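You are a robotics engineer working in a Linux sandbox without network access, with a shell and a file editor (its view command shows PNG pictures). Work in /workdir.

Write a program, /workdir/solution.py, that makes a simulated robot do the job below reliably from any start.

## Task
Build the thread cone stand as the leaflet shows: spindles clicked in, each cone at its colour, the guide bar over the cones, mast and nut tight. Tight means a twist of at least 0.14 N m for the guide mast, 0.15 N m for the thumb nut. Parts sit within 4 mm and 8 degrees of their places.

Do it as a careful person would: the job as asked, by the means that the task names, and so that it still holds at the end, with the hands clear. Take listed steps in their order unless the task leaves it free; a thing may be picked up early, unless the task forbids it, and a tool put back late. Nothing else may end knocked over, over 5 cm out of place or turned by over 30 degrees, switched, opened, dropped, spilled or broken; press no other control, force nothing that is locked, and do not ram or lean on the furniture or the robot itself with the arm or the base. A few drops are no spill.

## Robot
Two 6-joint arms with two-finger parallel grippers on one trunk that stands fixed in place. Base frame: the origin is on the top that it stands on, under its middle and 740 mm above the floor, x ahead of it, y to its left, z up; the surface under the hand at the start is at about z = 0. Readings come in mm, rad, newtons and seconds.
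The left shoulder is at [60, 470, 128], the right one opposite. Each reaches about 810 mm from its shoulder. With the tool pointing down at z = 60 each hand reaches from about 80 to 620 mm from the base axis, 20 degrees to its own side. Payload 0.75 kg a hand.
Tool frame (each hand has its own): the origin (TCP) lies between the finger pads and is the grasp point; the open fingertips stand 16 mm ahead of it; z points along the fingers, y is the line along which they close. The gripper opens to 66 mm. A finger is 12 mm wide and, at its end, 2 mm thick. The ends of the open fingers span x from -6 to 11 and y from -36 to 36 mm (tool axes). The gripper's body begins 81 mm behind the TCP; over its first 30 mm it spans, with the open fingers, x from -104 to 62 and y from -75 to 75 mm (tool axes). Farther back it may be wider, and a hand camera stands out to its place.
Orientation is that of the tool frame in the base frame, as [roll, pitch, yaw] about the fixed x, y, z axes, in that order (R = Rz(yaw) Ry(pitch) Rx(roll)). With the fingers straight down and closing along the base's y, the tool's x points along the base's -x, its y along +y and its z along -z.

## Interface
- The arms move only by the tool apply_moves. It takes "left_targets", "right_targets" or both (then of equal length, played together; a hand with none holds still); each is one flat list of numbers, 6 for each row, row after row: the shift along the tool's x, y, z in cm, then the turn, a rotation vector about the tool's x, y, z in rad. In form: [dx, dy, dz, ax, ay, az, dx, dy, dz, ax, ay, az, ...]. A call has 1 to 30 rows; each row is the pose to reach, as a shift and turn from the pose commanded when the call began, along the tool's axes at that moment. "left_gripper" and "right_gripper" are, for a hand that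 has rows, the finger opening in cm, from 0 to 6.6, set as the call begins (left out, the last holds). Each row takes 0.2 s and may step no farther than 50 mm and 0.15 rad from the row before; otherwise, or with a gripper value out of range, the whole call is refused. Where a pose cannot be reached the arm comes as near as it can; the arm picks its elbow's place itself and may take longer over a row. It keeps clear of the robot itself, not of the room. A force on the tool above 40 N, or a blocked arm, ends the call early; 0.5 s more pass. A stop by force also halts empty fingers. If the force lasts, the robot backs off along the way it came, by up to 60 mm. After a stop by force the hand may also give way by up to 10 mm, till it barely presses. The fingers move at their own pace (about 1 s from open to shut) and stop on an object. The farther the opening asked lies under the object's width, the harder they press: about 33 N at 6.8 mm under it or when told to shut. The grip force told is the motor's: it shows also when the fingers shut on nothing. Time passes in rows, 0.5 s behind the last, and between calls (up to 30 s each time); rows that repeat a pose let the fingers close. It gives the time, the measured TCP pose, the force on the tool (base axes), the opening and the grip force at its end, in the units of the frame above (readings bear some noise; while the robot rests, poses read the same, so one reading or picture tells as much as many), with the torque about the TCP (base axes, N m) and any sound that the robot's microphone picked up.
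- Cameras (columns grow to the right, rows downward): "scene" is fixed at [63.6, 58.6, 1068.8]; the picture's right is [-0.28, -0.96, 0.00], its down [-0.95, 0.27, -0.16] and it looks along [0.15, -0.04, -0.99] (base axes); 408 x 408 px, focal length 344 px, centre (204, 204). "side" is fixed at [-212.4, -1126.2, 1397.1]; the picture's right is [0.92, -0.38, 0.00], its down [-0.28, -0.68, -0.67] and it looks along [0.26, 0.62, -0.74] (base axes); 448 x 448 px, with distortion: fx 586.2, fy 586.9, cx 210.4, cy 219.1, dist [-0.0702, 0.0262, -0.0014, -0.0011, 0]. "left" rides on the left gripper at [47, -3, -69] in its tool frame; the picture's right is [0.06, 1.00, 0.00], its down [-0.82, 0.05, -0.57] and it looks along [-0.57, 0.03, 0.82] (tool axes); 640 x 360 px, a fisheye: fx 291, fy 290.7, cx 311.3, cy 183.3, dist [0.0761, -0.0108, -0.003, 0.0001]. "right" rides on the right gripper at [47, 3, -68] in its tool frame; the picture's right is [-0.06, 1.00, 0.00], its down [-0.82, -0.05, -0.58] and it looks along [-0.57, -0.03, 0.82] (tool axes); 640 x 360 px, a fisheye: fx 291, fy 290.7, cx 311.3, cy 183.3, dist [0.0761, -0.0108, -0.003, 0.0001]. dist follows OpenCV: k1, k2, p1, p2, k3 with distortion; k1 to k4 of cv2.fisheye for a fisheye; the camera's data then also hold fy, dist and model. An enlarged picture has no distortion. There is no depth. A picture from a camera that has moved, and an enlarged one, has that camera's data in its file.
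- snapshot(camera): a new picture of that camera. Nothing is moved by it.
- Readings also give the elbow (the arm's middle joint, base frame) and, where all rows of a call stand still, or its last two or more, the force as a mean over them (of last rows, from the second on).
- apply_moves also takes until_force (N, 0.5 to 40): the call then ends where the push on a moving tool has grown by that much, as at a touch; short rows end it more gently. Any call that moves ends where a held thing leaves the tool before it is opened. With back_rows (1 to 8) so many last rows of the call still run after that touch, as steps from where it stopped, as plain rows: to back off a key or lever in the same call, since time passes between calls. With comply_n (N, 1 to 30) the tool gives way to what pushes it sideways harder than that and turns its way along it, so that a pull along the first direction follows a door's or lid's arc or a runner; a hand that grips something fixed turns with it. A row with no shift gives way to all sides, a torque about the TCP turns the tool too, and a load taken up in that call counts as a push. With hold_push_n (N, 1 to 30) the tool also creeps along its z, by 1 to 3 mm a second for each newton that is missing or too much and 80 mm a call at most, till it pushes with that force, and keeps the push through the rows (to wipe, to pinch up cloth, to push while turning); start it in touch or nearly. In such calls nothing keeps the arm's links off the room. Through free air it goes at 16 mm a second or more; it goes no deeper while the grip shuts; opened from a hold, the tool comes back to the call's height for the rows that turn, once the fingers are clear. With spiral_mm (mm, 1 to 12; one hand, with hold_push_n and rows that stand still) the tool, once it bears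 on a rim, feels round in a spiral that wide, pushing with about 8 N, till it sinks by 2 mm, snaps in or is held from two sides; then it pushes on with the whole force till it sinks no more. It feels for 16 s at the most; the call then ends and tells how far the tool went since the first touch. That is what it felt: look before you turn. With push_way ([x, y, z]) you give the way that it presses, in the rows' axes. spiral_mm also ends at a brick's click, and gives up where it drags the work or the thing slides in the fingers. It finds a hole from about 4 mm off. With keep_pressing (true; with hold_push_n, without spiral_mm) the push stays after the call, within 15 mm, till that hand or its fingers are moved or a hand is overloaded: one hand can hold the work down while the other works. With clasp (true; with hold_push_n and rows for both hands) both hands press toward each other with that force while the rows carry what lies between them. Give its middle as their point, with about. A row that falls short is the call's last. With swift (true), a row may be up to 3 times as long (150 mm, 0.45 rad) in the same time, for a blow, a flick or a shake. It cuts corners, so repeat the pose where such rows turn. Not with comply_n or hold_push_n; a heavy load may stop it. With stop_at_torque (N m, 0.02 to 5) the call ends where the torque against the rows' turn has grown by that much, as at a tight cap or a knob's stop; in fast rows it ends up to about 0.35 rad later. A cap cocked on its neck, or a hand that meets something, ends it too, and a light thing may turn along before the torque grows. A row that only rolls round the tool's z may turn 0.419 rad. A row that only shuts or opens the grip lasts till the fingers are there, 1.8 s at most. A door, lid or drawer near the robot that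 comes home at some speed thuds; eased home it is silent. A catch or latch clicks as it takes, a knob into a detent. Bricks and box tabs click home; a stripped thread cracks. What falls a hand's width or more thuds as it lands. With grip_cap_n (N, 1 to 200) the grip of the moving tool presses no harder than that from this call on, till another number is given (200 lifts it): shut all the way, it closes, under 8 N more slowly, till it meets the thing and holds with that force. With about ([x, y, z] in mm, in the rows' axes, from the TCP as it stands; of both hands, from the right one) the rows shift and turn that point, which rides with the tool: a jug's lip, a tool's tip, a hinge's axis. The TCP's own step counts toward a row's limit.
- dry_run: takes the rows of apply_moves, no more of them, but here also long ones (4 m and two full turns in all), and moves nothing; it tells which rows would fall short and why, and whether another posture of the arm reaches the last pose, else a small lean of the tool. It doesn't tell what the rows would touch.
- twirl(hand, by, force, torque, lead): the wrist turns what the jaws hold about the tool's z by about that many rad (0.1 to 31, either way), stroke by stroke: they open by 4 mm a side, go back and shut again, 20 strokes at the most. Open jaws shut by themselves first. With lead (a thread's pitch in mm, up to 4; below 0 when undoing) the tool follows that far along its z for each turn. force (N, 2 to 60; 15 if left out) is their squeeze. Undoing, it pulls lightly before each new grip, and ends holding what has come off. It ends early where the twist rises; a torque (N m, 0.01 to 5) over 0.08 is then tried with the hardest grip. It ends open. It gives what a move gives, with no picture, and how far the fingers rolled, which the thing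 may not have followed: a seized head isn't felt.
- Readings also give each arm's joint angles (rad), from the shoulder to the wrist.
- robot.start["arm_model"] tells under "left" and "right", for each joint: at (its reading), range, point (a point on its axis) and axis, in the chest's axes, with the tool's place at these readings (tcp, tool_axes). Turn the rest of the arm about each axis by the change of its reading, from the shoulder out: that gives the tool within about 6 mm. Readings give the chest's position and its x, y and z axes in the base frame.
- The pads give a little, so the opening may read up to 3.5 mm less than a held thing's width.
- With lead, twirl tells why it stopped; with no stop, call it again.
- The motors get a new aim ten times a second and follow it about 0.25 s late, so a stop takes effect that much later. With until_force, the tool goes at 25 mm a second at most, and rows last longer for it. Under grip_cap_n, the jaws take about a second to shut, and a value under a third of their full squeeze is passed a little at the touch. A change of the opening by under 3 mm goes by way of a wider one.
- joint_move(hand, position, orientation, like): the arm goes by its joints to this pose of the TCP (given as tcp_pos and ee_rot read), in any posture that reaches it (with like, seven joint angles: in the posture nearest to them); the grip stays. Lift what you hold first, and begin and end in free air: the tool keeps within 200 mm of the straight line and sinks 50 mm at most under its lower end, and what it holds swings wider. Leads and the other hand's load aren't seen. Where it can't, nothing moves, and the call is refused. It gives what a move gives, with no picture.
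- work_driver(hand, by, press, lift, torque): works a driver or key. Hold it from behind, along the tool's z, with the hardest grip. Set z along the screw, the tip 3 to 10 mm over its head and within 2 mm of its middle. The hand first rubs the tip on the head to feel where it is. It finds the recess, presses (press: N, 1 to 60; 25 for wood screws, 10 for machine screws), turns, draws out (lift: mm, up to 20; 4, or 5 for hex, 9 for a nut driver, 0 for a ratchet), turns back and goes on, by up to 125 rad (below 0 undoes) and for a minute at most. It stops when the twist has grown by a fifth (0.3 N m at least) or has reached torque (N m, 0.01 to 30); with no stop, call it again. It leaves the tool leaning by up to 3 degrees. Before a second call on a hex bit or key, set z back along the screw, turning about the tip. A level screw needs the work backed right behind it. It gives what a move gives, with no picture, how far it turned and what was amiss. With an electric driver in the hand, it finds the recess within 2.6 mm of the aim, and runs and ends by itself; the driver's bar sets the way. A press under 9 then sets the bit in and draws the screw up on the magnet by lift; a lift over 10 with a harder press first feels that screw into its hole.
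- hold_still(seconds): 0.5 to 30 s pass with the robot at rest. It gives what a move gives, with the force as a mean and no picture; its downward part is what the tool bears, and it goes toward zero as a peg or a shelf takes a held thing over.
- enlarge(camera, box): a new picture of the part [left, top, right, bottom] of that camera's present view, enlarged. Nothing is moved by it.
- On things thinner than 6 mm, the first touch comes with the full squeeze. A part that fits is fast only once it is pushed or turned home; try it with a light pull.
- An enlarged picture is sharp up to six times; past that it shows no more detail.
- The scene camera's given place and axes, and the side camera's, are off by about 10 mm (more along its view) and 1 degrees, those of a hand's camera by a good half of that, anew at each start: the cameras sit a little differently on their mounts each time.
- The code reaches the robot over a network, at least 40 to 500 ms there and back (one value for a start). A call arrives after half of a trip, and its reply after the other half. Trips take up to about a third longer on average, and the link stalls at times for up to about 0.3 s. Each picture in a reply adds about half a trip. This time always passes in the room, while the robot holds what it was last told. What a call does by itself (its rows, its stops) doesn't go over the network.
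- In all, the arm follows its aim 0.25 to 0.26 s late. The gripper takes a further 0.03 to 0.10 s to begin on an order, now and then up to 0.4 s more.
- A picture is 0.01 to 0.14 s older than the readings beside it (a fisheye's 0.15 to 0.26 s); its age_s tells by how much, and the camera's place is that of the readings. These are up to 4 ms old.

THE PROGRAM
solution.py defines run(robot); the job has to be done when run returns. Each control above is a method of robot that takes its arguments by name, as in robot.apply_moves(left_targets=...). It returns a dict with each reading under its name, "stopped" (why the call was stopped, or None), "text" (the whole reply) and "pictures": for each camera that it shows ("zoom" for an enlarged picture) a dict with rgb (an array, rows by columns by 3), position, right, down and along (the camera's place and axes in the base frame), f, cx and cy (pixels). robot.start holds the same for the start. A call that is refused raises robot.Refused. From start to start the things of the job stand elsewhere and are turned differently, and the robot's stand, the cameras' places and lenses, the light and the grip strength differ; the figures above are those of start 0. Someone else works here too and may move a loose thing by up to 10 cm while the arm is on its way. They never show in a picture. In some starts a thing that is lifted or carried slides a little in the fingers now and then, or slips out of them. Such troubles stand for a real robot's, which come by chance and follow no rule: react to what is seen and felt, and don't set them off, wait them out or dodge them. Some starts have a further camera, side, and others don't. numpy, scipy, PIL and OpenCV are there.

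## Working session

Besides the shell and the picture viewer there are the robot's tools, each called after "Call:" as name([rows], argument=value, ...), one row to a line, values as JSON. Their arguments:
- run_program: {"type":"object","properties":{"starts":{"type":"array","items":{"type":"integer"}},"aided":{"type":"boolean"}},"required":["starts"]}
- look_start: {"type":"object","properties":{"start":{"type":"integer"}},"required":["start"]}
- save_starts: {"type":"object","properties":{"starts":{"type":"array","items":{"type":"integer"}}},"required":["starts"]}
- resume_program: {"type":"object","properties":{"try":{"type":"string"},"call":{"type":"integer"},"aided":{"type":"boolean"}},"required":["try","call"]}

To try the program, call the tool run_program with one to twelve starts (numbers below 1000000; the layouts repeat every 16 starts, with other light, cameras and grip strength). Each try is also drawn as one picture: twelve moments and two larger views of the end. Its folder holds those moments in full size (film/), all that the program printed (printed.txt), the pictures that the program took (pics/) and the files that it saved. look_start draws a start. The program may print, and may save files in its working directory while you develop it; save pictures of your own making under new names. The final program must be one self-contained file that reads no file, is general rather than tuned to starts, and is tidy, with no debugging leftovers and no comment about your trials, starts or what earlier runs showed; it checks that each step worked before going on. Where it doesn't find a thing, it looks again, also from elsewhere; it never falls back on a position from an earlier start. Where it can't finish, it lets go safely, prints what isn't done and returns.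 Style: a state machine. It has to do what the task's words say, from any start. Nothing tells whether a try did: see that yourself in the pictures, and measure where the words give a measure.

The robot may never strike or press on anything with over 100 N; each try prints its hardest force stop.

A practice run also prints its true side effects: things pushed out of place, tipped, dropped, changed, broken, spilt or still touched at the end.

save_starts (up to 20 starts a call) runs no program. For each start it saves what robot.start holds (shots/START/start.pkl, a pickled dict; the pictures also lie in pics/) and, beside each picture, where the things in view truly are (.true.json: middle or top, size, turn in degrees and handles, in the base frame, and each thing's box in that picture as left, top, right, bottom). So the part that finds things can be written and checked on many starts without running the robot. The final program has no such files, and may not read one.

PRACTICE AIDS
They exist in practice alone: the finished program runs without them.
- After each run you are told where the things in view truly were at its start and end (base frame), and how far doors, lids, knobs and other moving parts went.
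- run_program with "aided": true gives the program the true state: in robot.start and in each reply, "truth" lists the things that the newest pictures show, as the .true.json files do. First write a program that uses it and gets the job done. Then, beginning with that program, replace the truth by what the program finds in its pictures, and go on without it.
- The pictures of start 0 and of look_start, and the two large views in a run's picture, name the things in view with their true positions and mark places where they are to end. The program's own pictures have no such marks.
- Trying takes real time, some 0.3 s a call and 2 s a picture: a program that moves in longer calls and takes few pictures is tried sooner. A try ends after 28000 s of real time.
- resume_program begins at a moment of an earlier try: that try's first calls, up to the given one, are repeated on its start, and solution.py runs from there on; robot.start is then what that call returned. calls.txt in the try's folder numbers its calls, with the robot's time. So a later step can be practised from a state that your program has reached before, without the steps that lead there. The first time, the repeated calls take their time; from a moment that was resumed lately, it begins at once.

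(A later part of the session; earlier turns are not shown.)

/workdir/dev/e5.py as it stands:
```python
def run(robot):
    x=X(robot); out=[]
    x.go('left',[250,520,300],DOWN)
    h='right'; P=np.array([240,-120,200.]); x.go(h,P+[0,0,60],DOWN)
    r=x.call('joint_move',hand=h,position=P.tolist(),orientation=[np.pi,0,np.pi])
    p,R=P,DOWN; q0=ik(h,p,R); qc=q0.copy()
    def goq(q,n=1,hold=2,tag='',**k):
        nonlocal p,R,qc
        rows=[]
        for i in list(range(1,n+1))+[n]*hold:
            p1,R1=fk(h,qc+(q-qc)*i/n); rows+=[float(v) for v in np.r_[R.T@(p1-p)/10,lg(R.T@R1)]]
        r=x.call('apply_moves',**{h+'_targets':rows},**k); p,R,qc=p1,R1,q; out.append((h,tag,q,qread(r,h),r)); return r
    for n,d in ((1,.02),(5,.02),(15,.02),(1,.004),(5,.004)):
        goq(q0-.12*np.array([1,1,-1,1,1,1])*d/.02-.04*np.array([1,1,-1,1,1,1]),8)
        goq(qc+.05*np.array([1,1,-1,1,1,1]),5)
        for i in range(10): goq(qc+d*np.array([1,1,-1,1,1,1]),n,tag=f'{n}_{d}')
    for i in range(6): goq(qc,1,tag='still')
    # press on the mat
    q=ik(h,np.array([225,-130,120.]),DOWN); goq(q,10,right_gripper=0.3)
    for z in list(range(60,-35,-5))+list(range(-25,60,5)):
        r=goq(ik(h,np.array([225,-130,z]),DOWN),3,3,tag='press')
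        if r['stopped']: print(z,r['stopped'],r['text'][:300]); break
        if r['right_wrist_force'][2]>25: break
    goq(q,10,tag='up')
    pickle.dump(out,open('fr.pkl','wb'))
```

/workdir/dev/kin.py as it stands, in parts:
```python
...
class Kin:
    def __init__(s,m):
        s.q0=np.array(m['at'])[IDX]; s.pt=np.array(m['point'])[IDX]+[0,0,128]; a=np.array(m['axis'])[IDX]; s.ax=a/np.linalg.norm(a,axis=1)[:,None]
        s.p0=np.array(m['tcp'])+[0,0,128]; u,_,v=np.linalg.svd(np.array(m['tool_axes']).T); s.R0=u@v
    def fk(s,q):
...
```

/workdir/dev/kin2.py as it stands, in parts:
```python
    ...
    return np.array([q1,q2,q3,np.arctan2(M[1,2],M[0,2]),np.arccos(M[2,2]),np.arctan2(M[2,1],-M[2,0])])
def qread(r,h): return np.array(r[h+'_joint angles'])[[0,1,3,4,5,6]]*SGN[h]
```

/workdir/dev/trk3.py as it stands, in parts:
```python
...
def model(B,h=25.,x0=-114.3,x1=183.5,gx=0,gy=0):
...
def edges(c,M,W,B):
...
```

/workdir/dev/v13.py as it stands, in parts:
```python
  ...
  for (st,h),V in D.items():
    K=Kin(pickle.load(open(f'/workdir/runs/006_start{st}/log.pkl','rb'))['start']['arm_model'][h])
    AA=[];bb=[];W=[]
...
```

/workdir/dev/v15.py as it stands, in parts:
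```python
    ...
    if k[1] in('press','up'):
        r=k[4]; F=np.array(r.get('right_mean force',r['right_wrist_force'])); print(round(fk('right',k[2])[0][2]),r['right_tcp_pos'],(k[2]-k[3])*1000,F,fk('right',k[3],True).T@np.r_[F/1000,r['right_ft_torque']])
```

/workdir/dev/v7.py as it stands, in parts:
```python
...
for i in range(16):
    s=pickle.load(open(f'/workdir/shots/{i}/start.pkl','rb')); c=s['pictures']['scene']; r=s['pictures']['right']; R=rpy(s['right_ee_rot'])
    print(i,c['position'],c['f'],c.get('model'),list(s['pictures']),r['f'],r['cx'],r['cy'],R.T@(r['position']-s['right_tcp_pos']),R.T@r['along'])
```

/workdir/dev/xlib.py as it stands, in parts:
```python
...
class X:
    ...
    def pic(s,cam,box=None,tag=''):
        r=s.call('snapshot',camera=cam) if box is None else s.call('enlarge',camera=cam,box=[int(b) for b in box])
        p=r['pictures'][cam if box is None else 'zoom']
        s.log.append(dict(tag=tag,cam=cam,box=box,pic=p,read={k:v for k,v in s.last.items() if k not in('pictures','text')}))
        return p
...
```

```bash
cd /workdir
mkdir -p src; cd src; cat > b_geom.py <<'E'


# ---------------------------------------------------------------- geometry

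UP = np.array([0.0, 0.0, 1.0])
DOWN = np.diag([-1.0, 1.0, -1.0])


def unit(v):
    v = np.asarray(v, float)
    return v / np.maximum(np.linalg.norm(v, axis=-1, keepdims=True), 1e-12)


def length(v):
    return np.linalg.norm(v, axis=-1)


def turn(vector):
    """Rotation matrices of rotation vectors."""
    vector = np.array(vector, float)
    return Rotation.from_rotvec(vector.reshape(-1, 3)).as_matrix().reshape(vector.shape + (3,))


def turn_vector(R):
    return Rotation.from_matrix(np.array(R).reshape(-1, 3, 3)).as_rotvec().reshape(R.shape[:-1])


def about(axis, angle):
    """Rotation matrices about a coordinate axis (0, 1 or 2)."""
    angle = np.asarray(angle, float)
    i, j = (axis + 1) % 3, (axis + 2) % 3
    R = np.zeros(angle.shape + (3, 3))
    R[..., axis, axis] = 1
    R[..., i, i] = R[..., j, j] = np.cos(angle)
    R[..., j, i] = np.sin(angle)
    R[..., i, j] = -np.sin(angle)
    return R


def pose(R=np.eye(3), p=(0, 0, 0)):
    R, p = np.asarray(R, float), np.asarray(p, float)
    T = np.zeros(np.broadcast_shapes(R.shape[:-2], p.shape[:-1]) + (4, 4))
    T[..., :3, :3], T[..., :3, 3], T[..., 3, 3] = R, p, 1
    return T


def inverse(T):
    Rt = np.swapaxes(T[..., :3, :3], -1, -2)
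    return pose(Rt, -(Rt @ T[..., :3, 3:])[..., 0])


def carry(T, points):
    """Points (n, 3), or a single point, carried by one pose or by a stack of poses."""
    points = np.asarray(points, float)
    if points.ndim == 1:
        return T[..., :3, :3] @ points + T[..., :3, 3]
    return points @ np.swapaxes(T[..., :3, :3], -1, -2) + T[..., None, :3, 3]


def shifted(T, shift):
    return pose(T[..., :3, :3], T[..., :3, 3] + shift)


def nudged(T, x):
    """T shifted by x[:3] and turned about its own origin by x[3:], both in world axes."""
    x = np.asarray(x, float)
    return pose(turn(x[..., 3:]) @ T[..., :3, :3], T[..., :3, 3] + x[..., :3])


def difference(A, B):
    """The x for which nudged(B, x) is A."""
    R = A[..., :3, :3] @ np.swapaxes(B[..., :3, :3], -1, -2)
    return np.concatenate([A[..., :3, 3] - B[..., :3, 3], turn_vector(R)], -1)


def blend(A, B, share):
    return nudged(A, np.multiply.outer(share, difference(B, A)))


def flat_pose(x, y, yaw, z=0.0):
    return pose(about(2, yaw), (x, y, z))


def yaw_of(T):
    return np.arctan2(T[1, 0], T[0, 0])


def axis_pose(foot, axis):
    """The pose at foot whose z is axis, turned no more than that needs."""
    axis = unit(axis)
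    hinge = np.cross(UP, axis)
    hinge = unit(hinge) if length(hinge) > 1e-9 else np.array([1.0, 0.0, 0.0])
    return pose(turn(hinge * np.arccos(np.clip(axis[2], -1, 1))), foot)


def tilt_of(T):
    return np.arccos(np.clip(T[..., 2, 2], -1, 1))


def grid(*axes):
    return np.stack(np.meshgrid(*axes, indexing="ij"), -1).reshape(-1, len(axes)).astype(float)


def span(half, step):
    n = int(round(half / step))
    return np.arange(-n, n + 1) * step


def nearest_rotation(M):
    u, _, v = np.linalg.svd(M)
    return u @ v


def sample(image, uv):
    """The image's values at an array of pixel positions."""
    flat = np.asarray(uv, np.float32).reshape(-1, 2)
    count = len(flat)
    maps = np.zeros((count // 1024 + 1, 1024, 2), np.float32)
    maps.reshape(-1, 2)[:count] = flat
    values = cv2.remap(image, maps, None, cv2.INTER_LINEAR, borderMode=cv2.BORDER_REPLICATE)
    return values.reshape((-1,) + image.shape[2:])[:count].reshape(uv.shape[:-1] + image.shape[2:])


def summit(before, peak, after):
    """Where the parabola through three equally spaced values peaks, in steps from the middle."""
    return np.clip(0.5 * (before - after) / np.minimum(before - 2 * peak + after, -1e-9), -1, 1)


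class View:
    """A picture with its lens and its pose (x right, y down, z along the view)."""

    def __init__(self, picture):
        self.rgb = np.asarray(picture["rgb"], np.float32)
        self.size = np.array(self.rgb.shape[1::-1])
        self.focal = np.array([picture["f"], picture.get("fy", picture["f"])], float)
        self.centre = np.array([picture["cx"], picture["cy"]], float)
        self.fisheye = np.array(picture["dist"], float) if picture.get("model") == "fisheye" else None
        axes = np.column_stack([picture[name] for name in ("right", "down", "along")])
        self.told = pose(nearest_rotation(axes), picture["position"])
        self.T = self.told
        self.cache = {}

    @property
    def eye(self):
        return self.T[:3, 3]

    def project(self, points, T=None):
        T = self.T if T is None else T
        return self.lens((np.asarray(points, float) - T[:3, 3]) @ T[:3, :3])

    def lens(self, local):
        if self.fisheye is None:
            return local[..., :2] / np.maximum(local[..., 2:], 1e-3) * self.focal + self.centre
        off = np.maximum(np.hypot(local[..., 0], local[..., 1]), 1e-9)
        bent = self.bend(np.minimum(np.arctan2(off, local[..., 2]), 1.6))
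        return local[..., :2] * (bent / off)[..., None] * self.focal + self.centre

    def bend(self, angle):
        return angle * np.polyval(np.r_[self.fisheye[::-1], 1], angle ** 2)

    def rays(self, uv):
        xy = (np.asarray(uv, float) - self.centre) / self.focal
        if self.fisheye is None:
            local = np.concatenate([xy, np.ones_like(xy[..., :1])], -1)
        else:
            angles = np.linspace(0, 1.5, 300)
            angle = np.interp(length(xy), self.bend(angles), angles)[..., None]
            local = np.concatenate([unit(xy) * np.sin(angle), np.cos(angle)], -1)
        return unit(local) @ self.T[:3, :3].T

    def on_level(self, uv, z):
        rays = self.rays(uv)
        return self.eye + rays * ((z - self.eye[2]) / np.minimum(rays[..., 2:], -1e-3))

    def inside(self, uv, margin=0.0):
        return ((uv >= margin) & (uv <= self.size - 1 - margin)).all(-1)

    def scale(self, point):
        """Pixels to a millimetre at that point."""
        return self.focal[0] / length(point - self.eye)

    def from_above(self, T, x, y):
        """The picture laid on the x-y plane of T, at the given coordinates (rows, columns)."""
        uv = self.project(carry(T, grid(x, y, [0.0]))).reshape(len(x), len(y), 2)
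        return sample(self.rgb, uv), self.inside(uv)
E
cat > c_arm.py <<'E'


# ---------------------------------------------------------------- arms

class Trouble(Exception):
    """A step did not work out; the state machine looks again and decides anew."""


class Linkage:
    """Nominal kinematics of one arm. Angles: base, shoulder, elbow, roll, pitch, spin."""

    JOINTS = [0, 1, 3, 4, 5, 6]

    def __init__(self, model, chest):
        points = np.array(model["point"], float)[self.JOINTS] + chest
        axes = np.array(model["axis"], float)[self.JOINTS]
        tcp = np.array(model["tcp"], float) + chest
        self.shoulder, elbow, wrist = points[1], points[2], points[4]
        self.upper, self.fore, self.hand = length(elbow - self.shoulder), length(wrist - elbow), length(tcp - wrist)
        self.sign = np.ones(6)
        self.sign[[0, 3, 5]] = np.sign([axes[0, 2], axes[3] @ (wrist - elbow), axes[5] @ (tcp - wrist)])
        q = np.array(model["at"])[self.JOINTS] * self.sign
        outward = (elbow - self.shoulder) @ about(2, q[0])
        self.crank = np.arctan2(outward[0], outward[2]) - q[1]
        self.limits = np.sort(np.array(model["range"], float)[self.JOINTS] * self.sign[:, None], axis=1)
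        self.start = pose(nearest_rotation(np.array(model["tool_axes"], float).T), tcp)

    def forward(self, q):
        """The tool's pose, the elbow and the wrist."""
        base = about(2, q[..., 0])
        elbow = self.shoulder + (base @ about(1, q[..., 1] + self.crank))[..., 2] * self.upper
        fore = base @ about(1, q[..., 1] + q[..., 2])
        wrist = elbow + fore[..., 2] * self.fore
        R = fore @ about(2, q[..., 3]) @ about(1, q[..., 4]) @ about(2, q[..., 5])
        return pose(R, wrist + R[..., 2] * self.hand), elbow, wrist

    def backward(self, T):
        w = T[..., :3, 3] - T[..., :3, 2] * self.hand - self.shoulder
        out = np.hypot(w[..., 0], w[..., 1])
        cosine = (out ** 2 + w[..., 2] ** 2 - self.upper ** 2 - self.fore ** 2) / (2 * self.upper * self.fore)
        bend = np.arccos(np.clip(cosine, -1, 1))
        lift = np.arctan2(out, w[..., 2]) - np.arctan2(self.fore * np.sin(bend), self.upper + self.fore * np.cos(bend))
        base = np.arctan2(w[..., 1], w[..., 0])
        M = np.swapaxes(about(2, base) @ about(1, lift + bend), -1, -2) @ T[..., :3, :3]
        return np.stack([base, lift - self.crank, bend + self.crank, np.arctan2(M[..., 1, 2], M[..., 0, 2]),
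                         np.arccos(np.clip(M[..., 2, 2], -1, 1)), np.arctan2(M[..., 2, 1], -M[..., 2, 0])], -1)

    def jacobian(self, q):
        """How the tool shifts and turns (rows) with each joint (columns)."""
        moved = self.forward(q + 1e-5 * np.eye(6))[0]
        return difference(moved, self.forward(q)[0]).T / 1e-5

    def weight(self, q):
        """Rough torques of the arm's own weight on each joint, in N m."""
        T, elbow, wrist = self.forward(q)
        base = about(2, q[..., 0])
        fore = unit(wrist - elbow)
        pitch = (base @ about(1, q[..., 1] + q[..., 2]) @ about(2, q[..., 3]))[..., 1]
        masses = [(0.8, (self.shoulder + elbow) / 2), (0.7, (elbow + wrist) / 2), (0.75, carry(T, [-15, 0, -105]))]
        joints = [(base[..., 1], self.shoulder, 0), (base[..., 1], elbow, 1), (fore, wrist, 2), (pitch, wrist, 2)]
        torques = np.zeros(q.shape)
        for k, (axis, origin, first) in enumerate(joints):
            for mass, middle in masses[first:]:
                torques[..., k + 1] += (np.cross(middle - origin, -0.00981 * mass * UP) * axis).sum(-1)
        return torques

    def slack(self, q):
        """How far (rad) a posture stays from the joints' limits and from the singular postures."""
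        room = np.minimum(q - self.limits[:, 0], self.limits[:, 1] - q).min(-1)
        return np.minimum(room, np.minimum(q[..., 2] - self.crank - 0.12, q[..., 4] - 0.12))


class Calibration:
    """Where tool and camera truly are for given readings, learnt from located pictures.

    Parameters: joint offsets (6), sag under weight (4), shift and tilt of the arm's foot (5),
    shift and turn of the camera on its mount (6).
    """

    SPREAD = np.r_[[0.04, 0.03, 0.03, 0.05, 0.05, 0.06], [0.002, 0.004, 0.008, 0.008],
                   [25, 25, 8, 0.004, 0.004], [8, 6, 8, 0.012, 0.012, 0.012]]
    USUAL = np.r_[np.zeros(6), [0, -0.002, -0.005, -0.004], np.zeros(11)]
    SCATTER = np.r_[[0.25] * 3, [0.0007] * 3]

    def __init__(self, linkage, camera):
        self.linkage = linkage
        self.told_mount = inverse(linkage.start) @ camera
        self.theta = self.USUAL.copy()
        self.cov = np.diag(self.SPREAD ** 2)
        self.sightings = []
        self.mount_sighting = None

    def foot(self, theta):
        shoulder = pose(p=self.linkage.shoulder)
        return nudged(shoulder, np.r_[theta[10:15], 0]) @ inverse(shoulder)

    def bias(self, q, theta):
        return theta[:6] + np.r_[0, theta[6:10], 0] * self.linkage.weight(q)

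    def tool(self, q, theta=None):
        theta = self.theta if theta is None else theta
        return self.foot(theta) @ self.linkage.forward(q + self.bias(q, theta))[0]

    def mount(self, theta=None):
        return nudged(self.told_mount, (self.theta if theta is None else theta)[15:])

    def camera(self, q, theta=None):
        return self.tool(q, theta) @ self.mount(theta)

    def posture(self, T):
        """The readings at which the tool truly has the pose T."""
        q = self.linkage.backward(inverse(self.foot(self.theta)) @ T)
        return q - self.bias(q - self.theta[:6], self.theta)

    def doubt(self, q):
        """Covariance of the camera's predicted pose."""
        here = self.camera(q)
        J = np.array([difference(self.camera(q, self.theta + step), here) for step in np.diag(self.SPREAD) * 1e-3])
        J = J.T / (self.SPREAD * 1e-3)
        return J @ self.cov @ J.T + np.diag((2 * self.SCATTER) ** 2)

    @staticmethod
    def root(information, scatter):
        capped = information - information @ np.linalg.solve(information + np.diag(scatter ** -2.0), information)
        values, vectors = np.linalg.eigh((capped + capped.T) / 2)
        return (vectors * np.sqrt(np.maximum(values, 0))).T

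    def learn_mount(self, mount, information):
        self.mount_sighting = (mount, self.root(information, np.r_[[0.15] * 3, [0.002] * 3]))
        self.refit()

    def learn(self, q, camera, information):
        """Takes in a located picture; it replaces an older one from nearly the same posture."""
        self.sightings = [s for s in self.sightings if np.abs(s[0] - q).max() > 0.08]
        self.sightings.append((q, camera, self.root(information, self.SCATTER)))
        self.refit()

    def refit(self):
        def misfits(theta):
            rows = []
            if self.sightings:
                q, cameras, roots = (np.array(column) for column in zip(*self.sightings))
                rows.append((roots @ difference(self.camera(q, theta), cameras)[..., None])[..., 0])
            if self.mount_sighting:
                mount, root = self.mount_sighting
                rows.append([root @ difference(self.mount(theta), mount)])
            return np.concatenate(rows)

        for repeat in range(4):
            r = misfits(self.theta)
            J = np.stack([misfits(self.theta + step) - r for step in np.diag(self.SPREAD) * 1e-4], -1) / 1e-4
            trust = 1 / np.sqrt(1 + (r ** 2).sum(1) / 20) if repeat else np.ones(len(r))
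            J, r = (J * trust[:, None, None]).reshape(-1, len(self.theta)), (r * trust[:, None]).ravel()
            H = J.T @ J + np.eye(len(self.theta))
            self.theta = self.theta - np.linalg.solve(H, J.T @ r + (self.theta - self.USUAL) / self.SPREAD) * self.SPREAD
        self.cov = np.linalg.inv(H) * np.outer(self.SPREAD, self.SPREAD)


class Link:
    """The connection to the robot; it keeps the newest readings."""

    def __init__(self, robot):
        self.robot = robot
        self.readings = robot.start
        self.heard = ""

    def call(self, control, **arguments):
        try:
            reply = getattr(self.robot, control)(**arguments)
        except self.robot.Refused as refusal:
            raise Trouble(f"{control} was refused: {refusal}") from refusal
        if "time_s" in reply:
            self.readings = reply
            self.heard += str(reply.get("sound") or "")
        return reply

    def picture(self, camera, box=None):
        if box is None:
            return View(self.call("snapshot", camera=camera)["pictures"][camera])
        return View(self.call("enlarge", camera=camera, box=[int(round(edge)) for edge in box])["pictures"]["zoom"])


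class Arm:
    """One arm: moves to true poses, making up for the joints' lag behind their commands."""

    STIFFNESS = np.array([60.0, 330.0, 250.0, 20.0, 100.0, 10.0])

    def __init__(self, link, side):
        start = link.robot.start
        self.link, self.side = link, side
        self.linkage = Linkage(start["arm_model"][side], np.array(start["chest position"], float))
        self.lens = View(start["pictures"][side])
        self.calibration = Calibration(self.linkage, self.lens.told)
        self.fix = np.eye(4)
        self.learnt_lag = np.zeros((2, 6))
        self.part = self.hold = None
        self.forget_command()

    def read(self, name):
        return np.array(self.link.readings[f"{self.side}_{name}"], float)

    @property
    def q(self):
        return self.read("joint angles")[Linkage.JOINTS] * self.linkage.sign

    @property
    def width(self):
        return float(self.read("width"))

    @property
    def force(self):
        return self.read("mean force" if f"{self.side}_mean force" in self.link.readings else "wrist_force")

    @property
    def tool(self):
        return self.fix @ self.calibration.tool(self.q)

    def posture(self, T):
        return self.calibration.posture(inverse(self.fix) @ T)

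    def lag(self, q):
        """Command minus reading, for each joint when it moves backward (row 0) and forward (row 1)."""
        load = self.linkage.weight(q)
        back = np.array([-3.5, -8.0 - 6.3 * load[1], -11.0, -4.0, -5.0, -6.0])
        forth = np.array([3.5, 3.0 - 1.2 * load[1], 4.0, 4.0, 7.0, 6.0])
        return np.array([back, forth]) / 1000 + self.learnt_lag

    def forget_command(self):
        """After the robot has moved by its own rules, the command is only roughly known."""
        self.command = self.q + self.lag(self.q).mean(0)
        self.unsure = np.ones(6, bool)

    def send(self, commands, grip=None, rest=1, **options):
        """Plays joint commands as rows, in as many calls as that takes. False if it was stopped."""
        rows = []
        for aim in commands:
            last = rows[-1] if rows else self.command
            step = difference(self.linkage.forward(aim)[0], self.linkage.forward(last)[0])
            pieces = int(max(length(step[:3]) / 44, length(step[3:]) / 0.135)) + 1
            rows += [last + (aim - last) * (i + 1) / pieces for i in range(pieces)]
        rows += [rows[-1] if rows else self.command] * rest
        for first in range(0, len(rows), 30):
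            batch = np.array(rows[first:first + 30])
            steps = inverse(self.linkage.forward(self.command)[0]) @ self.linkage.forward(batch)[0]
            targets = np.c_[steps[:, :3, 3] / 10, turn_vector(steps[:, :3, :3])]
            arguments = {f"{self.side}_targets": targets.ravel().tolist(), **options}
            if grip is not None and first == 0:
                arguments[f"{self.side}_gripper"] = float(np.clip(grip / 10, 0, 6.6))
            reply = self.link.call("apply_moves", **arguments)
            self.command = batch[-1]
            if reply["stopped"]:
                self.forget_command()
                return False
        return True

    def follow(self, path, grip=None, free=True, **options):
        """Runs through postures (as read). In free air, what is left over at the end teaches the lag."""
        begin = at = self.q
        commands, command, heading = [], self.command, np.zeros(6, int)
        for q in path:
            moves = np.abs(q - at) > 0.0018
            heading = np.where(moves, np.sign(q - at), heading).astype(int)
            at = np.where(moves | (heading * (q - at) > 0), q, at)
            back, forth = self.lag(q)
            command = np.select([heading > 0, heading < 0], [at + forth, at + back], command)
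            commands.append(command)
        if not self.send(commands, grip, **options):
            raise Trouble(f"the {self.side} arm was stopped: {self.link.readings['stopped']}")
        if free:
            short = at - self.q
            for joint in np.nonzero(heading)[0]:
                if self.unsure[joint]:
                    self.command[joint] -= short[joint]
                    self.unsure[joint] = abs(self.q[joint] - begin[joint]) < 0.004
                else:
                    self.learnt_lag[int(heading[joint] > 0), joint] += 0.3 * np.clip(short[joint], -0.015, 0.015)

    def line(self, T, step=12.0, start=None):
        """Postures on the straight way to the pose T."""
        start = self.tool if start is None else start
        way = difference(T, start)
        count = int(max(length(way[:3]) / step, length(way[3:]) / 0.1)) + 1
        return self.posture(blend(start, T, np.arange(1, count + 1) / count))

    def glide(self, T, step=12.0, **options):
        path = self.line(T, step)
        if self.linkage.slack(path).min() < 0:
            raise Trouble(f"the {self.side} arm cannot reach there")
        self.follow(path, **options)

    def settle(self, T, within=1.0, tries=4):
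        """Repeats the move until the readings put the tool at T."""
        for _ in range(tries):
            miss = difference(T, self.tool)
            if length(miss[:3]) < within and length(miss[3:]) < 0.012:
                break
            self.glide(T, 8.0)

    def fingers(self, opening, force=200.0, rows=6):
        self.send([], opening, rest=rows, grip_cap_n=force)
E
cat > d_locate.py <<'E'


# ---------------------------------------------------------------- locating a camera by the base and the mat

class Edges:
    """Short straight edge pieces. Seen from above, each is brighter to the left of its run."""

    def __init__(self, lines):
        pieces = []
        for a, b, kind, channel, step in lines:
            a, b = np.array(a, float), np.array(b, float)
            n = max(1, round(length(b - a) / step))
            pieces += [(a + (b - a) * (i + 0.1) / n, a + (b - a) * (i + 0.9) / n, kind, channel) for i in range(n)]
        self.a, self.b, self.kind, self.channel = (np.array(column) for column in zip(*pieces))


def outline(x0, x1, y0, y1, z, inset=0.0):
    """The four sides of a rectangle, counter-clockwise, each shortened by inset at both ends."""
    corners = np.array([(x1, y0, z), (x1, y1, z), (x0, y1, z), (x0, y0, z)], float)
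    sides = zip(corners, np.roll(corners, -1, 0))
    return [(a + unit(b - a) * inset, b - unit(b - a) * inset) for a, b in sides]


def base_edges():
    lines = [(a, b, "base", 1, 14) for a, b in outline(-BASE_HALF[0], BASE_HALF[0], -BASE_HALF[1], BASE_HALF[1], BASE_TOP)]
    lines += [(a, b, "label", -1, 12) for y in SEATS for a, b in outline(-44.4, -31.6, y - 19.4, y + 19.4, BASE_TOP, 2.5)]
    return Edges(lines)


def mat_edges():
    lines = [(b, a, "mat", 0, 20) for a, b in outline(-149.0, 149.0, -398.4, 398.4, MAT_TOP)]
    lines += [((x, -380, MAT_TOP), (x, 380, MAT_TOP), "grid", 1, 20) for x in (np.arange(14) - 6.5) * 19.96]
    lines += [((-130, y, MAT_TOP), (130, y, MAT_TOP), "grid", 1, 20) for y in np.arange(-19, 20) * 19.975]
    return Edges(lines)


def base_picture(per_mm, margin=20):
    """The base from above as logarithmic colours; the labels are left blank, their frames drawn."""
    k = 8
    half = BASE_HALF + margin
    image = np.full((int(2 * half[0] * k), int(2 * half[1] * k), 3), (68, 84, 68), np.float32)

    def paint(x0, x1, y0, y1, colour):
        image[int((x0 + half[0]) * k):int((x1 + half[0]) * k), int((y0 + half[1]) * k):int((y1 + half[1]) * k)] = colour

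    paint(-BASE_HALF[0], BASE_HALF[0], -BASE_HALF[1], BASE_HALF[1], BASE_COLOUR)
    for y, colour in zip(SEATS, THREAD_COLOURS.values()):
        paint(-45, -31, y - 20, y + 20, (215, 205, 185))
        paint(-44.3, -31.7, y - 19.3, y + 19.3, colour)
        cv2.circle(image, (int((y + half[1]) * k), int(half[0] * k)), int(3.3 * k), (35, 42, 35), -1)
    image = cv2.resize(image, None, fx=per_mm / k, fy=per_mm / k, interpolation=cv2.INTER_AREA)
    return np.log(cv2.GaussianBlur(image, (0, 0), max(0.7, 0.6 * per_mm)) + 20)


def cells(half, per_mm):
    return (np.arange(int(round(2 * half * per_mm))) + 0.5) / per_mm - half


class Bench:
    """The mat and the stand's base. Their edges tell where a camera truly is."""

    MARKS = ([(0, y, 9, 9) for y in SEATS] + [(-38, y + end, 11, 12) for y in SEATS for end in (-16, 16)]
             + [(x, y, 12, 12) for x in (-50, 50) for y in (-155, 155)])

    def __init__(self):
        self.base = self.mat = None
        self.base_edges, self.mat_edges = base_edges(), mat_edges()
        self.pictures = {per_mm: base_picture(per_mm) for per_mm in (0.25, 1, 2)}

    def search_base(self, view, around, reach, angles):
        """The best match for the whole base near a flat pose, and its score."""
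        best = (-1.0, around)
        x, y = cells(BASE_HALF[0] + 20 + reach, 0.25), cells(BASE_HALF[1] + 20 + reach, 0.25)
        for angle in angles:
            T = around @ flat_pose(0, 0, angle)
            image = np.log(view.from_above(shifted(T, BASE_TOP * UP), x, y)[0] + 20)
            match = cv2.matchTemplate(image, self.pictures[0.25], cv2.TM_CCOEFF_NORMED)
            i, j = np.unravel_index(match.argmax(), match.shape)
            if match[i, j] > best[0]:
                best = (match[i, j], T @ flat_pose(4 * i - reach, 4 * j - reach, 0))
        return best

    def marks(self, view, base, reach, per_mm):
        """Holes, label ends and corners of the base that show clearly: their places and pixels."""
        top = shifted(base, BASE_TOP * UP)
        half = (BASE_HALF + 20).astype(int)
        image = np.log(view.from_above(top, cells(half[0] + reach, per_mm), cells(half[1] + reach, per_mm))[0] + 20)
        places, pixels = [], []
        for x, y, a, b in self.MARKS:
            r0, r1, c0, c1 = np.array([x - a + half[0], x + a + half[0], y - b + half[1], y + b + half[1]]).astype(int) * per_mm
            extra = 2 * reach * per_mm
            match = cv2.matchTemplate(image[r0:r1 + extra, c0:c1 + extra], self.pictures[per_mm][r0:r1, c0:c1],
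                                      cv2.TM_CCOEFF_NORMED)
            i, j = np.unravel_index(match.argmax(), match.shape)
            if match[i, j] > 0.78 and 0 < i < extra and 0 < j < extra:
                found = np.array([i + summit(*match[i - 1:i + 2, j]), j + summit(*match[i, j - 1:j + 2])]) / per_mm - reach
                places.append((x, y, BASE_TOP))
                pixels.append(view.project(carry(top, [x + found[0], y + found[1], 0])))
        return np.array(places).reshape(-1, 3), np.array(pixels).reshape(-1, 2)

    def fit_marks(self, view, spread):
        """Moves the view onto the base's marks, from up to a few centimetres off."""
        prior, x = view.T, np.zeros(6)
        for reach, per_mm, noise in ((24, 1, 3.0), (8, 2, 1.0)):
            places, pixels = self.marks(view, self.base, reach, per_mm)
            if len(places) < 5:
                view.T = prior
                return False
            points = carry(self.base, places)
            x = least_squares(lambda x: np.r_[(view.project(points, nudged(prior, x)) - pixels).ravel() / noise, x / spread],
                              x, loss="cauchy", x_scale=spread).x
            view.T = nudged(prior, x)
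        return True

    def base_colour(self, view):
        """The base's colour in this picture, as a logarithm; from the mat if the base is out of view."""
        for T, points, gain in ((self.base, grid(span(25, 6) + 8, span(145, 10), [BASE_TOP]), 1.0),
                                (self.mat, grid(span(140, 10), span(390, 10), [MAT_TOP]), BASE_COLOUR / MAT_COLOUR)):
            if T is None:
                continue
            uv = view.project(carry(T, points))
            colours = sample(view.rgb, uv[view.inside(uv, 2)]) + 2
            green = colours[(colours[:, 1] > 1.03 * colours[:, 0]) & (colours[:, 1] > 35)]
            if len(green) > 25:
                green = green[green[:, 1] > 0.75 * np.percentile(green[:, 1], 90 if T is self.base else 55)]
                return np.log(np.median(green, 0) * gain)
        return np.log(BASE_COLOUR)

    def measure(self, view, T, edges, reach, reference):
        """Where the edge pieces show: their middles, the pixels found and the normals in the picture."""
        run = np.linspace(0, 1, 11)[None, :, None]
        points = carry(T, edges.a[:, None] * (1 - run) + edges.b[:, None] * run)
        middles, uv = points[:, 5], view.project(points)
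        sight = unit(middles - view.eye)
        is_grid = edges.kind == "grid"
        usable = view.inside(uv, reach + 4).all(1) & (sight @ view.T[:3, 2] > 0.3) & (sight[:, 2] < -0.3)
        usable &= length(uv[:, -1] - uv[:, 0]) > np.where(is_grid, 10, 4)
        for height in (0, BASE_TOP - MAT_TOP):
            local = carry(inverse(self.base), middles + sight * height / np.minimum(sight[:, 2:], -0.1))
            usable &= ~(is_grid & (np.abs(local[:, :2]) < BASE_HALF + 8).all(1))
        middles, uv, kind, channel = middles[usable], uv[usable], edges.kind[usable], edges.channel[usable]
        rows = np.arange(len(uv))
        normals = unit(uv[:, -1] - uv[:, 0]) @ np.array([[0.0, -1.0], [1.0, 0.0]])
        if not len(rows):
            return middles, uv[:, 5], normals
        offsets = span(reach + 4, 0.5)
        patches = sample(view.rgb, uv[:, :, None] + normals[:, None, None] * offsets[:, None])
        profiles = patches.mean(1)
        slopes = 2 * gaussian_filter1d(profiles, 1.6, axis=1, order=1)
        ridges = -4 * gaussian_filter1d(profiles[..., 1], 2.0, axis=1, order=2, truncate=6)
        inward = profiles[:, -3:].mean(1) - profiles[:, :3].mean(1)
        response = np.select([kind[:, None] == "grid", kind[:, None] == "label"],
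                             [ridges, (slopes * unit(inward)[:, None]).sum(-1)], slopes[rows, :, channel])
        j = response[:, 8:-8].argmax(1) + 8
        before, peak, after = response[rows, j - 1], response[rows, j], response[rows, j + 1]
        found = uv[:, 5] + normals * (offsets[j] + 0.5 * summit(before, peak, after))[:, None]
        right, left = (np.log(profiles[rows, j + side] + 2) - reference for side in (-6, 6))
        even = np.all([patches[rows, :, j + side, 1].std(1) < 0.1 * profiles[rows, j + side, 1] for side in (-6, 6)], 0)

        def green(colour, darkest, brightest):
            return (colour[:, 1] - colour[:, 0] > -0.05) & (colour[:, 1] > darkest) & (colour[:, 1] < brightest)

        fits = np.select(
            [kind == "base", kind == "mat", kind == "grid"],
            [green(left, -0.4, 0.3) & green(right, -1.2, -0.2) & even,
             green(right, -1.1, -0.3) & (left[:, 0] - right[:, 0] > 0.3) & even,
             green(left, -1.1, -0.3) & green(right, -1.1, -0.3) & even & (np.abs(left - right)[:, 1] < 0.04) & (peak > 0.6)],
            green(right, -0.4, 0.3) & even & (peak > 10))
        good = fits & (peak > before) & (peak >= after)
        return middles[good], found[good], normals[good]

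    def fit_edges(self, view, doubt, base_doubt=0.05, reaches=(7, 4, 2.5)):
        """Refines the view's pose from a prediction with covariance doubt. The base may have slid
        on the mat by base_doubt (mm). Gives the information gained, the base's pose and the number
        of pieces that agree on the base and on the mat."""
        prior, base_prior, x = view.T, self.base, np.zeros(9)
        firmness = block_diag(np.linalg.inv(doubt), np.diag(np.array([base_doubt, base_doubt, base_doubt / 150]) ** -2.0))
        steps = np.diag([1e-2] * 3 + [1e-5] * 3 + [1e-2, 1e-2, 1e-5])
        base = base_prior
        for reach in reaches:
            reference = self.base_colour(view)
            sets = [self.measure(view, base, self.base_edges, reach, reference)]
            if self.mat is not None:
                sets.append(self.measure(view, self.mat, self.mat_edges, reach, reference))
            points, found, normals = (np.concatenate(column) for column in zip(*sets))
            on_base = np.arange(len(points)) < len(sets[0][0])
            local = carry(inverse(base), points)

            def misfits(x):
                now = np.where(on_base[:, None], carry(base_prior @ flat_pose(*x[6:]), local), points)
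                return ((view.project(now, nudged(prior, x[:6])) - found) * normals).sum(1)

            r = misfits(x)
            J = np.stack([(misfits(x + step) - r) / step.max() for step in steps], 1)
            noise = np.where(on_base, 0.7, 1.0) * max(0.16 * reach, 0.4)
            change, trust = np.zeros(9), np.ones(len(r))
            for _ in range(10):
                weighted = J * (trust / noise ** 2)[:, None]
                change = -np.linalg.solve(weighted.T @ J + firmness, weighted.T @ r + firmness @ x)
                trust = 1 / (1 + ((r + J @ change) / (2 * noise)) ** 2) ** 2
            x = x + change
            view.T, base = nudged(prior, x[:6]), base_prior @ flat_pose(*x[6:])
        agree = trust > 0.4
        return (weighted.T @ J)[:6, :6], base, int((agree & on_base).sum()), int((agree & ~on_base).sum())

    def find_mat(self, view):
        """The mat's pose from the outline of the green area round the base."""
        x, y = cells(440, 0.5), cells(640, 0.5)
        image, shown = view.from_above(shifted(self.base, MAT_TOP * UP), x, y)
        colour = np.log(cv2.GaussianBlur(image, (0, 0), 1) + 2) - self.base_colour(view)
        green = shown & (colour[..., 1] - colour[..., 0] > -0.04) & (colour[..., 1] > -1.1)
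        green = cv2.morphologyEx(green.astype(np.uint8), cv2.MORPH_OPEN, np.ones((5, 5), np.uint8))
        count, labels, stats, _ = cv2.connectedComponentsWithStats(green)
        if count < 2:
            return None
        i, j = np.nonzero(labels == 1 + stats[1:, cv2.CC_STAT_AREA].argmax())
        middle, sides, angle = cv2.minAreaRect(np.c_[x[i], y[j]].astype(np.float32))
        if abs(max(sides) - 2 * MAT_HALF[1]) > 30 or abs(min(sides) - 2 * MAT_HALF[0]) > 25:
            return None
        yaw = (np.radians(angle) + (np.pi / 2 if sides[0] > sides[1] else 0) + np.pi / 2) % np.pi - np.pi / 2
        return self.base @ flat_pose(*middle, yaw)
E
cat > a_head.py <<'E'
"""Builds the thread cone stand: mast, spindles, adapters, cones, guide bar and thumb nut.

Lengths are in mm, angles in rad, forces in N. Poses are 4 x 4 matrices.
"""

import cv2
import numpy as np
from scipy.linalg import block_diag
from scipy.ndimage import gaussian_filter1d
from scipy.optimize import least_squares
from scipy.spatial.transform import Rotation

# ---------------------------------------------------------------- the kit

MAT_TOP = 9.0
MAT_HALF = np.array([150.0, 400.0])
MAT_COLOUR = np.array([68.0, 84.0, 68.0])
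BASE_TOP = 25.0
BASE_HALF = np.array([50.0, 155.0])
BASE_COLOUR = np.array([135.0, 152.0, 128.0])
SEATS = (118.0, 50.0, -50.0, -118.0)
THREAD_COLOURS = {"cream": (215, 190, 140), "amber": (205, 140, 40), "red": (125, 35, 45), "black": (42, 38, 35)}
E
cd ../dev; cat > core.py <<'E'
import glob,pickle,sys
for _f in sorted(glob.glob('/workdir/src/*.py')): exec(compile(open(_f).read(),_f,'exec'))
np.set_printoptions(linewidth=200,precision=2,suppress=True)
def bgr(v): return np.ascontiguousarray(np.clip(v.rgb if hasattr(v,'rgb') else v,0,255).astype(np.uint8)[:,:,::-1])
def montage(ims,n,name='/workdir/tmp/a.png',size=None):
    if size: ims=[cv2.resize(i,size,interpolation=cv2.INTER_AREA if i.shape[1]>size[0] else cv2.INTER_CUBIC) for i in ims]
    H=max(i.shape[0] for i in ims);W=max(i.shape[1] for i in ims)
    ims=[cv2.copyMakeBorder(i,0,H-i.shape[0],0,W-i.shape[1],cv2.BORDER_CONSTANT) for i in ims]
    ims+=[np.zeros_like(ims[0])]*(-len(ims)%n)
    cv2.imwrite(name,np.vstack([np.hstack(ims[i:i+n]) for i in range(0,len(ims),n)]))
def dots(im,uv,col=(0,0,255),r=1):
    for u in np.reshape(uv,(-1,2)):
        if np.abs(u).max()<5000: cv2.circle(im,(int(round(u[0]*4)),int(round(u[1]*4))),r*4,col,-1,cv2.LINE_AA,2)
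E
cat > t1.py <<'E'
from core import *
import time
for st,B in ((8,(320,-40)),(4,(320,60)),(10,(270,-90))):
    D=pickle.load(open(f'/workdir/runs/006_start{st}/log.pkl','rb')); S=D['start']
    b=Bench(); b.base=flat_pose(*B,0); b.mat=flat_pose(B[0]+34.8,B[1]-.1,0)
    for h in ('right','left'):
      for src in ('cam','read'):
        lk=Linkage(S['arm_model'][h],np.array(S['chest position'])); cal=Calibration(lk,View(S['pictures'][h]).told); E=[];t=time.time();N=[]
        for e in D['log']:
            if e['cam']!=h or e['box']: continue
            v=View(e['pic']); qr=np.array(e['read'][h+'_joint angles'])[lk.JOINTS]*lk.sign
            q=lk.backward(v.told@inverse(cal.told_mount)) if src=='cam' else qr
            v.T=pred=cal.camera(q); doubt=cal.doubt(q)
            if len(cal.sightings)<1 or np.sqrt(np.diag(doubt))[:3].max()>1.5:
                ok=b.fit_marks(v,np.r_[[15.]*3,[.07]*3]); doubt=np.diag(np.r_[[5.]*3,[.03]*3]**2)
            I,base,n1,n2=b.fit_edges(v,doubt); cal.learn(q,v.T,I); E.append(difference(v.T,pred)); N.append(n1+n2)
        E=np.array(E); r=np.array([difference(s[1],cal.camera(s[0])) for s in cal.sightings])
        print(st,h,src,'pred',length(E[:,:3]).round(1),'\n    fit',r[:,:3].std(0),np.degrees(r[:,3:].std(0)),'mount',cal.theta[15:18],'foot',cal.theta[10:13],'sag',cal.theta[6:10]*1000,min(N),'%.1fs'%(time.time()-t))
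print(lk.upper,lk.fore,lk.hand,lk.crank,lk.sign,lk.weight(np.array([0.97, 0.22, 1.37, 0.0, 1.55, 0.97])),lk.weight(np.array([0.66, -0.27, 1.85, 0.0, 1.56, 0.66])))
E
python3 t1.py
```

```text
8 right cam pred [4.8 0.7 0.8 4.1 0.4 0.5 0.3 0.4 0.3 0.3 0.3 0.2 0.3 0.4 0.2 0.1] 
    fit [0.12 0.12 0.14] [0.02 0.02 0.04] mount [-0.37  5.56  1.48] foot [-1.7  -0.21 -1.44] sag [ 0.05 -2.66 -1.88 -3.97] 83 2.5s
8 right read pred [5.2 1.1 1.3 4.2 0.4 0.7 1.  0.3 0.7 0.5 0.3 0.5 0.6 0.4 0.4 0.6] 
    fit [0.3  0.21 0.24] [0.04 0.04 0.05] mount [-0.96  5.83  1.77] foot [-2.87  0.5  -1.5 ] sag [ 0.61 -3.47 -0.96 -5.42] 84 2.3s
8 left cam pred [6.3 3.5 0.7 5.  1.9 0.4 0.5 0.6 0.5 2.3 0.7 0.2 0.7 0.6 0.2 0.3] 
    fit [0.24 0.44 0.3 ] [0.03 0.03 0.04] mount [ 3.77  0.56 -6.54] foot [ 4.65 -0.48 -1.08] sag [-0.99 -2.83 -6.72 -4.73] 88 1.8s
8 left read pred [6.4 3.7 0.6 4.7 1.9 0.8 0.7 0.8 0.6 3.8 0.6 0.6 1.  0.7 0.1 0.4] 
    fit [0.31 0.45 0.39] [0.04 0.05 0.05] mount [ 3.23  0.72 -7.8 ] foot [ 5.81  0.15 -2.68] sag [-1.   -2.4  -7.52 -3.28] 86 1.9s
4 right cam pred [26.  15.8  2.1  9.6  0.9  3.7  0.3  0.4  0.3  2.6  3.   2.7  0.6  0.5  0.5  3. ] 
    fit [0.65 3.39 1.91] [0.53 0.16 0.15] mount [ 9.49 -0.92 -4.97] foot [26.71 38.45 -4.73] sag [ -1.84  -5.32 -13.27  -7.08] 35 2.0s
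4 right read pred [16.5 22.8 11.1 14.5 10.1  4.2  4.   1.7  1.6  9.   3.3  2.1  4.5  5.4  1.   2.2] 
    fit [2.09 4.59 1.87] [0.56 0.73 0.67] mount [-19.89 -11.27 -10.34] foot [-22.9   44.93  -8.17] sag [-3.46 -9.72 10.29  2.52] 12 1.8s
4 left cam pred [14.5  1.9  1.   2.4  0.8  0.5  0.8  0.4  0.6  1.5  0.5  0.3  0.4  0.5  0.2  0.4] 
    fit [0.23 0.17 0.2 ] [0.02 0.03 0.03] mount [-5.89 -1.68  9.75] foot [ 3.08 -1.68 -1.02] sag [-0.57  0.18 -2.75 -4.66] 79 1.7s
4 left read pred [14.3  1.9  1.1  3.4  0.9  0.2  1.   0.6  1.2  1.4  0.8  0.5  0.5  0.8  0.4  0.4] 
    fit [0.2  0.19 0.33] [0.07 0.03 0.05] mount [-5.61 -2.44  8.76] foot [ 3.19 -1.54 -2.02] sag [-0.21  2.67 -2.29 -3.52] 77 1.6s
10 right cam pred [5.9 1.4 0.7 6.1 0.3 0.2 0.4 0.1 0.1 0.5 0.7 0.4 0.2 0.4 0.3 0.2] 
    fit [0.18 0.15 0.14] [0.03 0.03 0.04] mount [-6.53 -0.85 -0.67] foot [-10.28   0.4    0.17] sag [ 0.05 -0.2  -1.83 -4.42] 86 1.5s
10 right read pred [5.6 1.4 0.3 3.1 0.5 1.4 0.9 0.4 0.2 0.3 0.9 0.2 0.5 0.5 0.4 0.7] 
    fit [0.21 0.23 0.3 ] [0.06 0.04 0.05] mount [-6.72 -0.57 -1.42] foot [-10.47   0.01  -1.05] sag [ 0.41  1.07 -4.77 -4.76] 86 1.5s
10 left cam pred [20.3  2.5  0.3  4.3  2.3  0.7  0.2  0.5  0.2  1.4  0.8  0.6  0.5  0.5  0.4  0.5] 
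    fit [0.21 0.19 0.22] [0.02 0.04 0.03] mount [11.77 -0.09 -9.56] foot [-6.99 -2.04 -1.02] sag [ 0.06 -0.21 -3.12 -2.27] 110 2.1s
10 left read pred [20.   2.9  1.1  4.4  3.   0.3  0.7  0.7  0.4  3.1  1.2  0.6  1.   0.7  0.4  0.8] 
    fit [0.37 0.24 0.25] [0.06 0.04 0.04] mount [ 11.49   0.41 -10.77] foot [-7.68 -2.   -0.89] sag [-0.63  0.87 -3.97 -6.05] 109 2.3s
305.93219837081546 300.02869862731467 199.70485722685865 0.19598153453467262 [-1.  1.  1. -1.  1. -1.] [0.   5.54 3.3  0.09 0.06 0.  ] [0.   2.92 3.33 0.07 0.09 0.  ]
```

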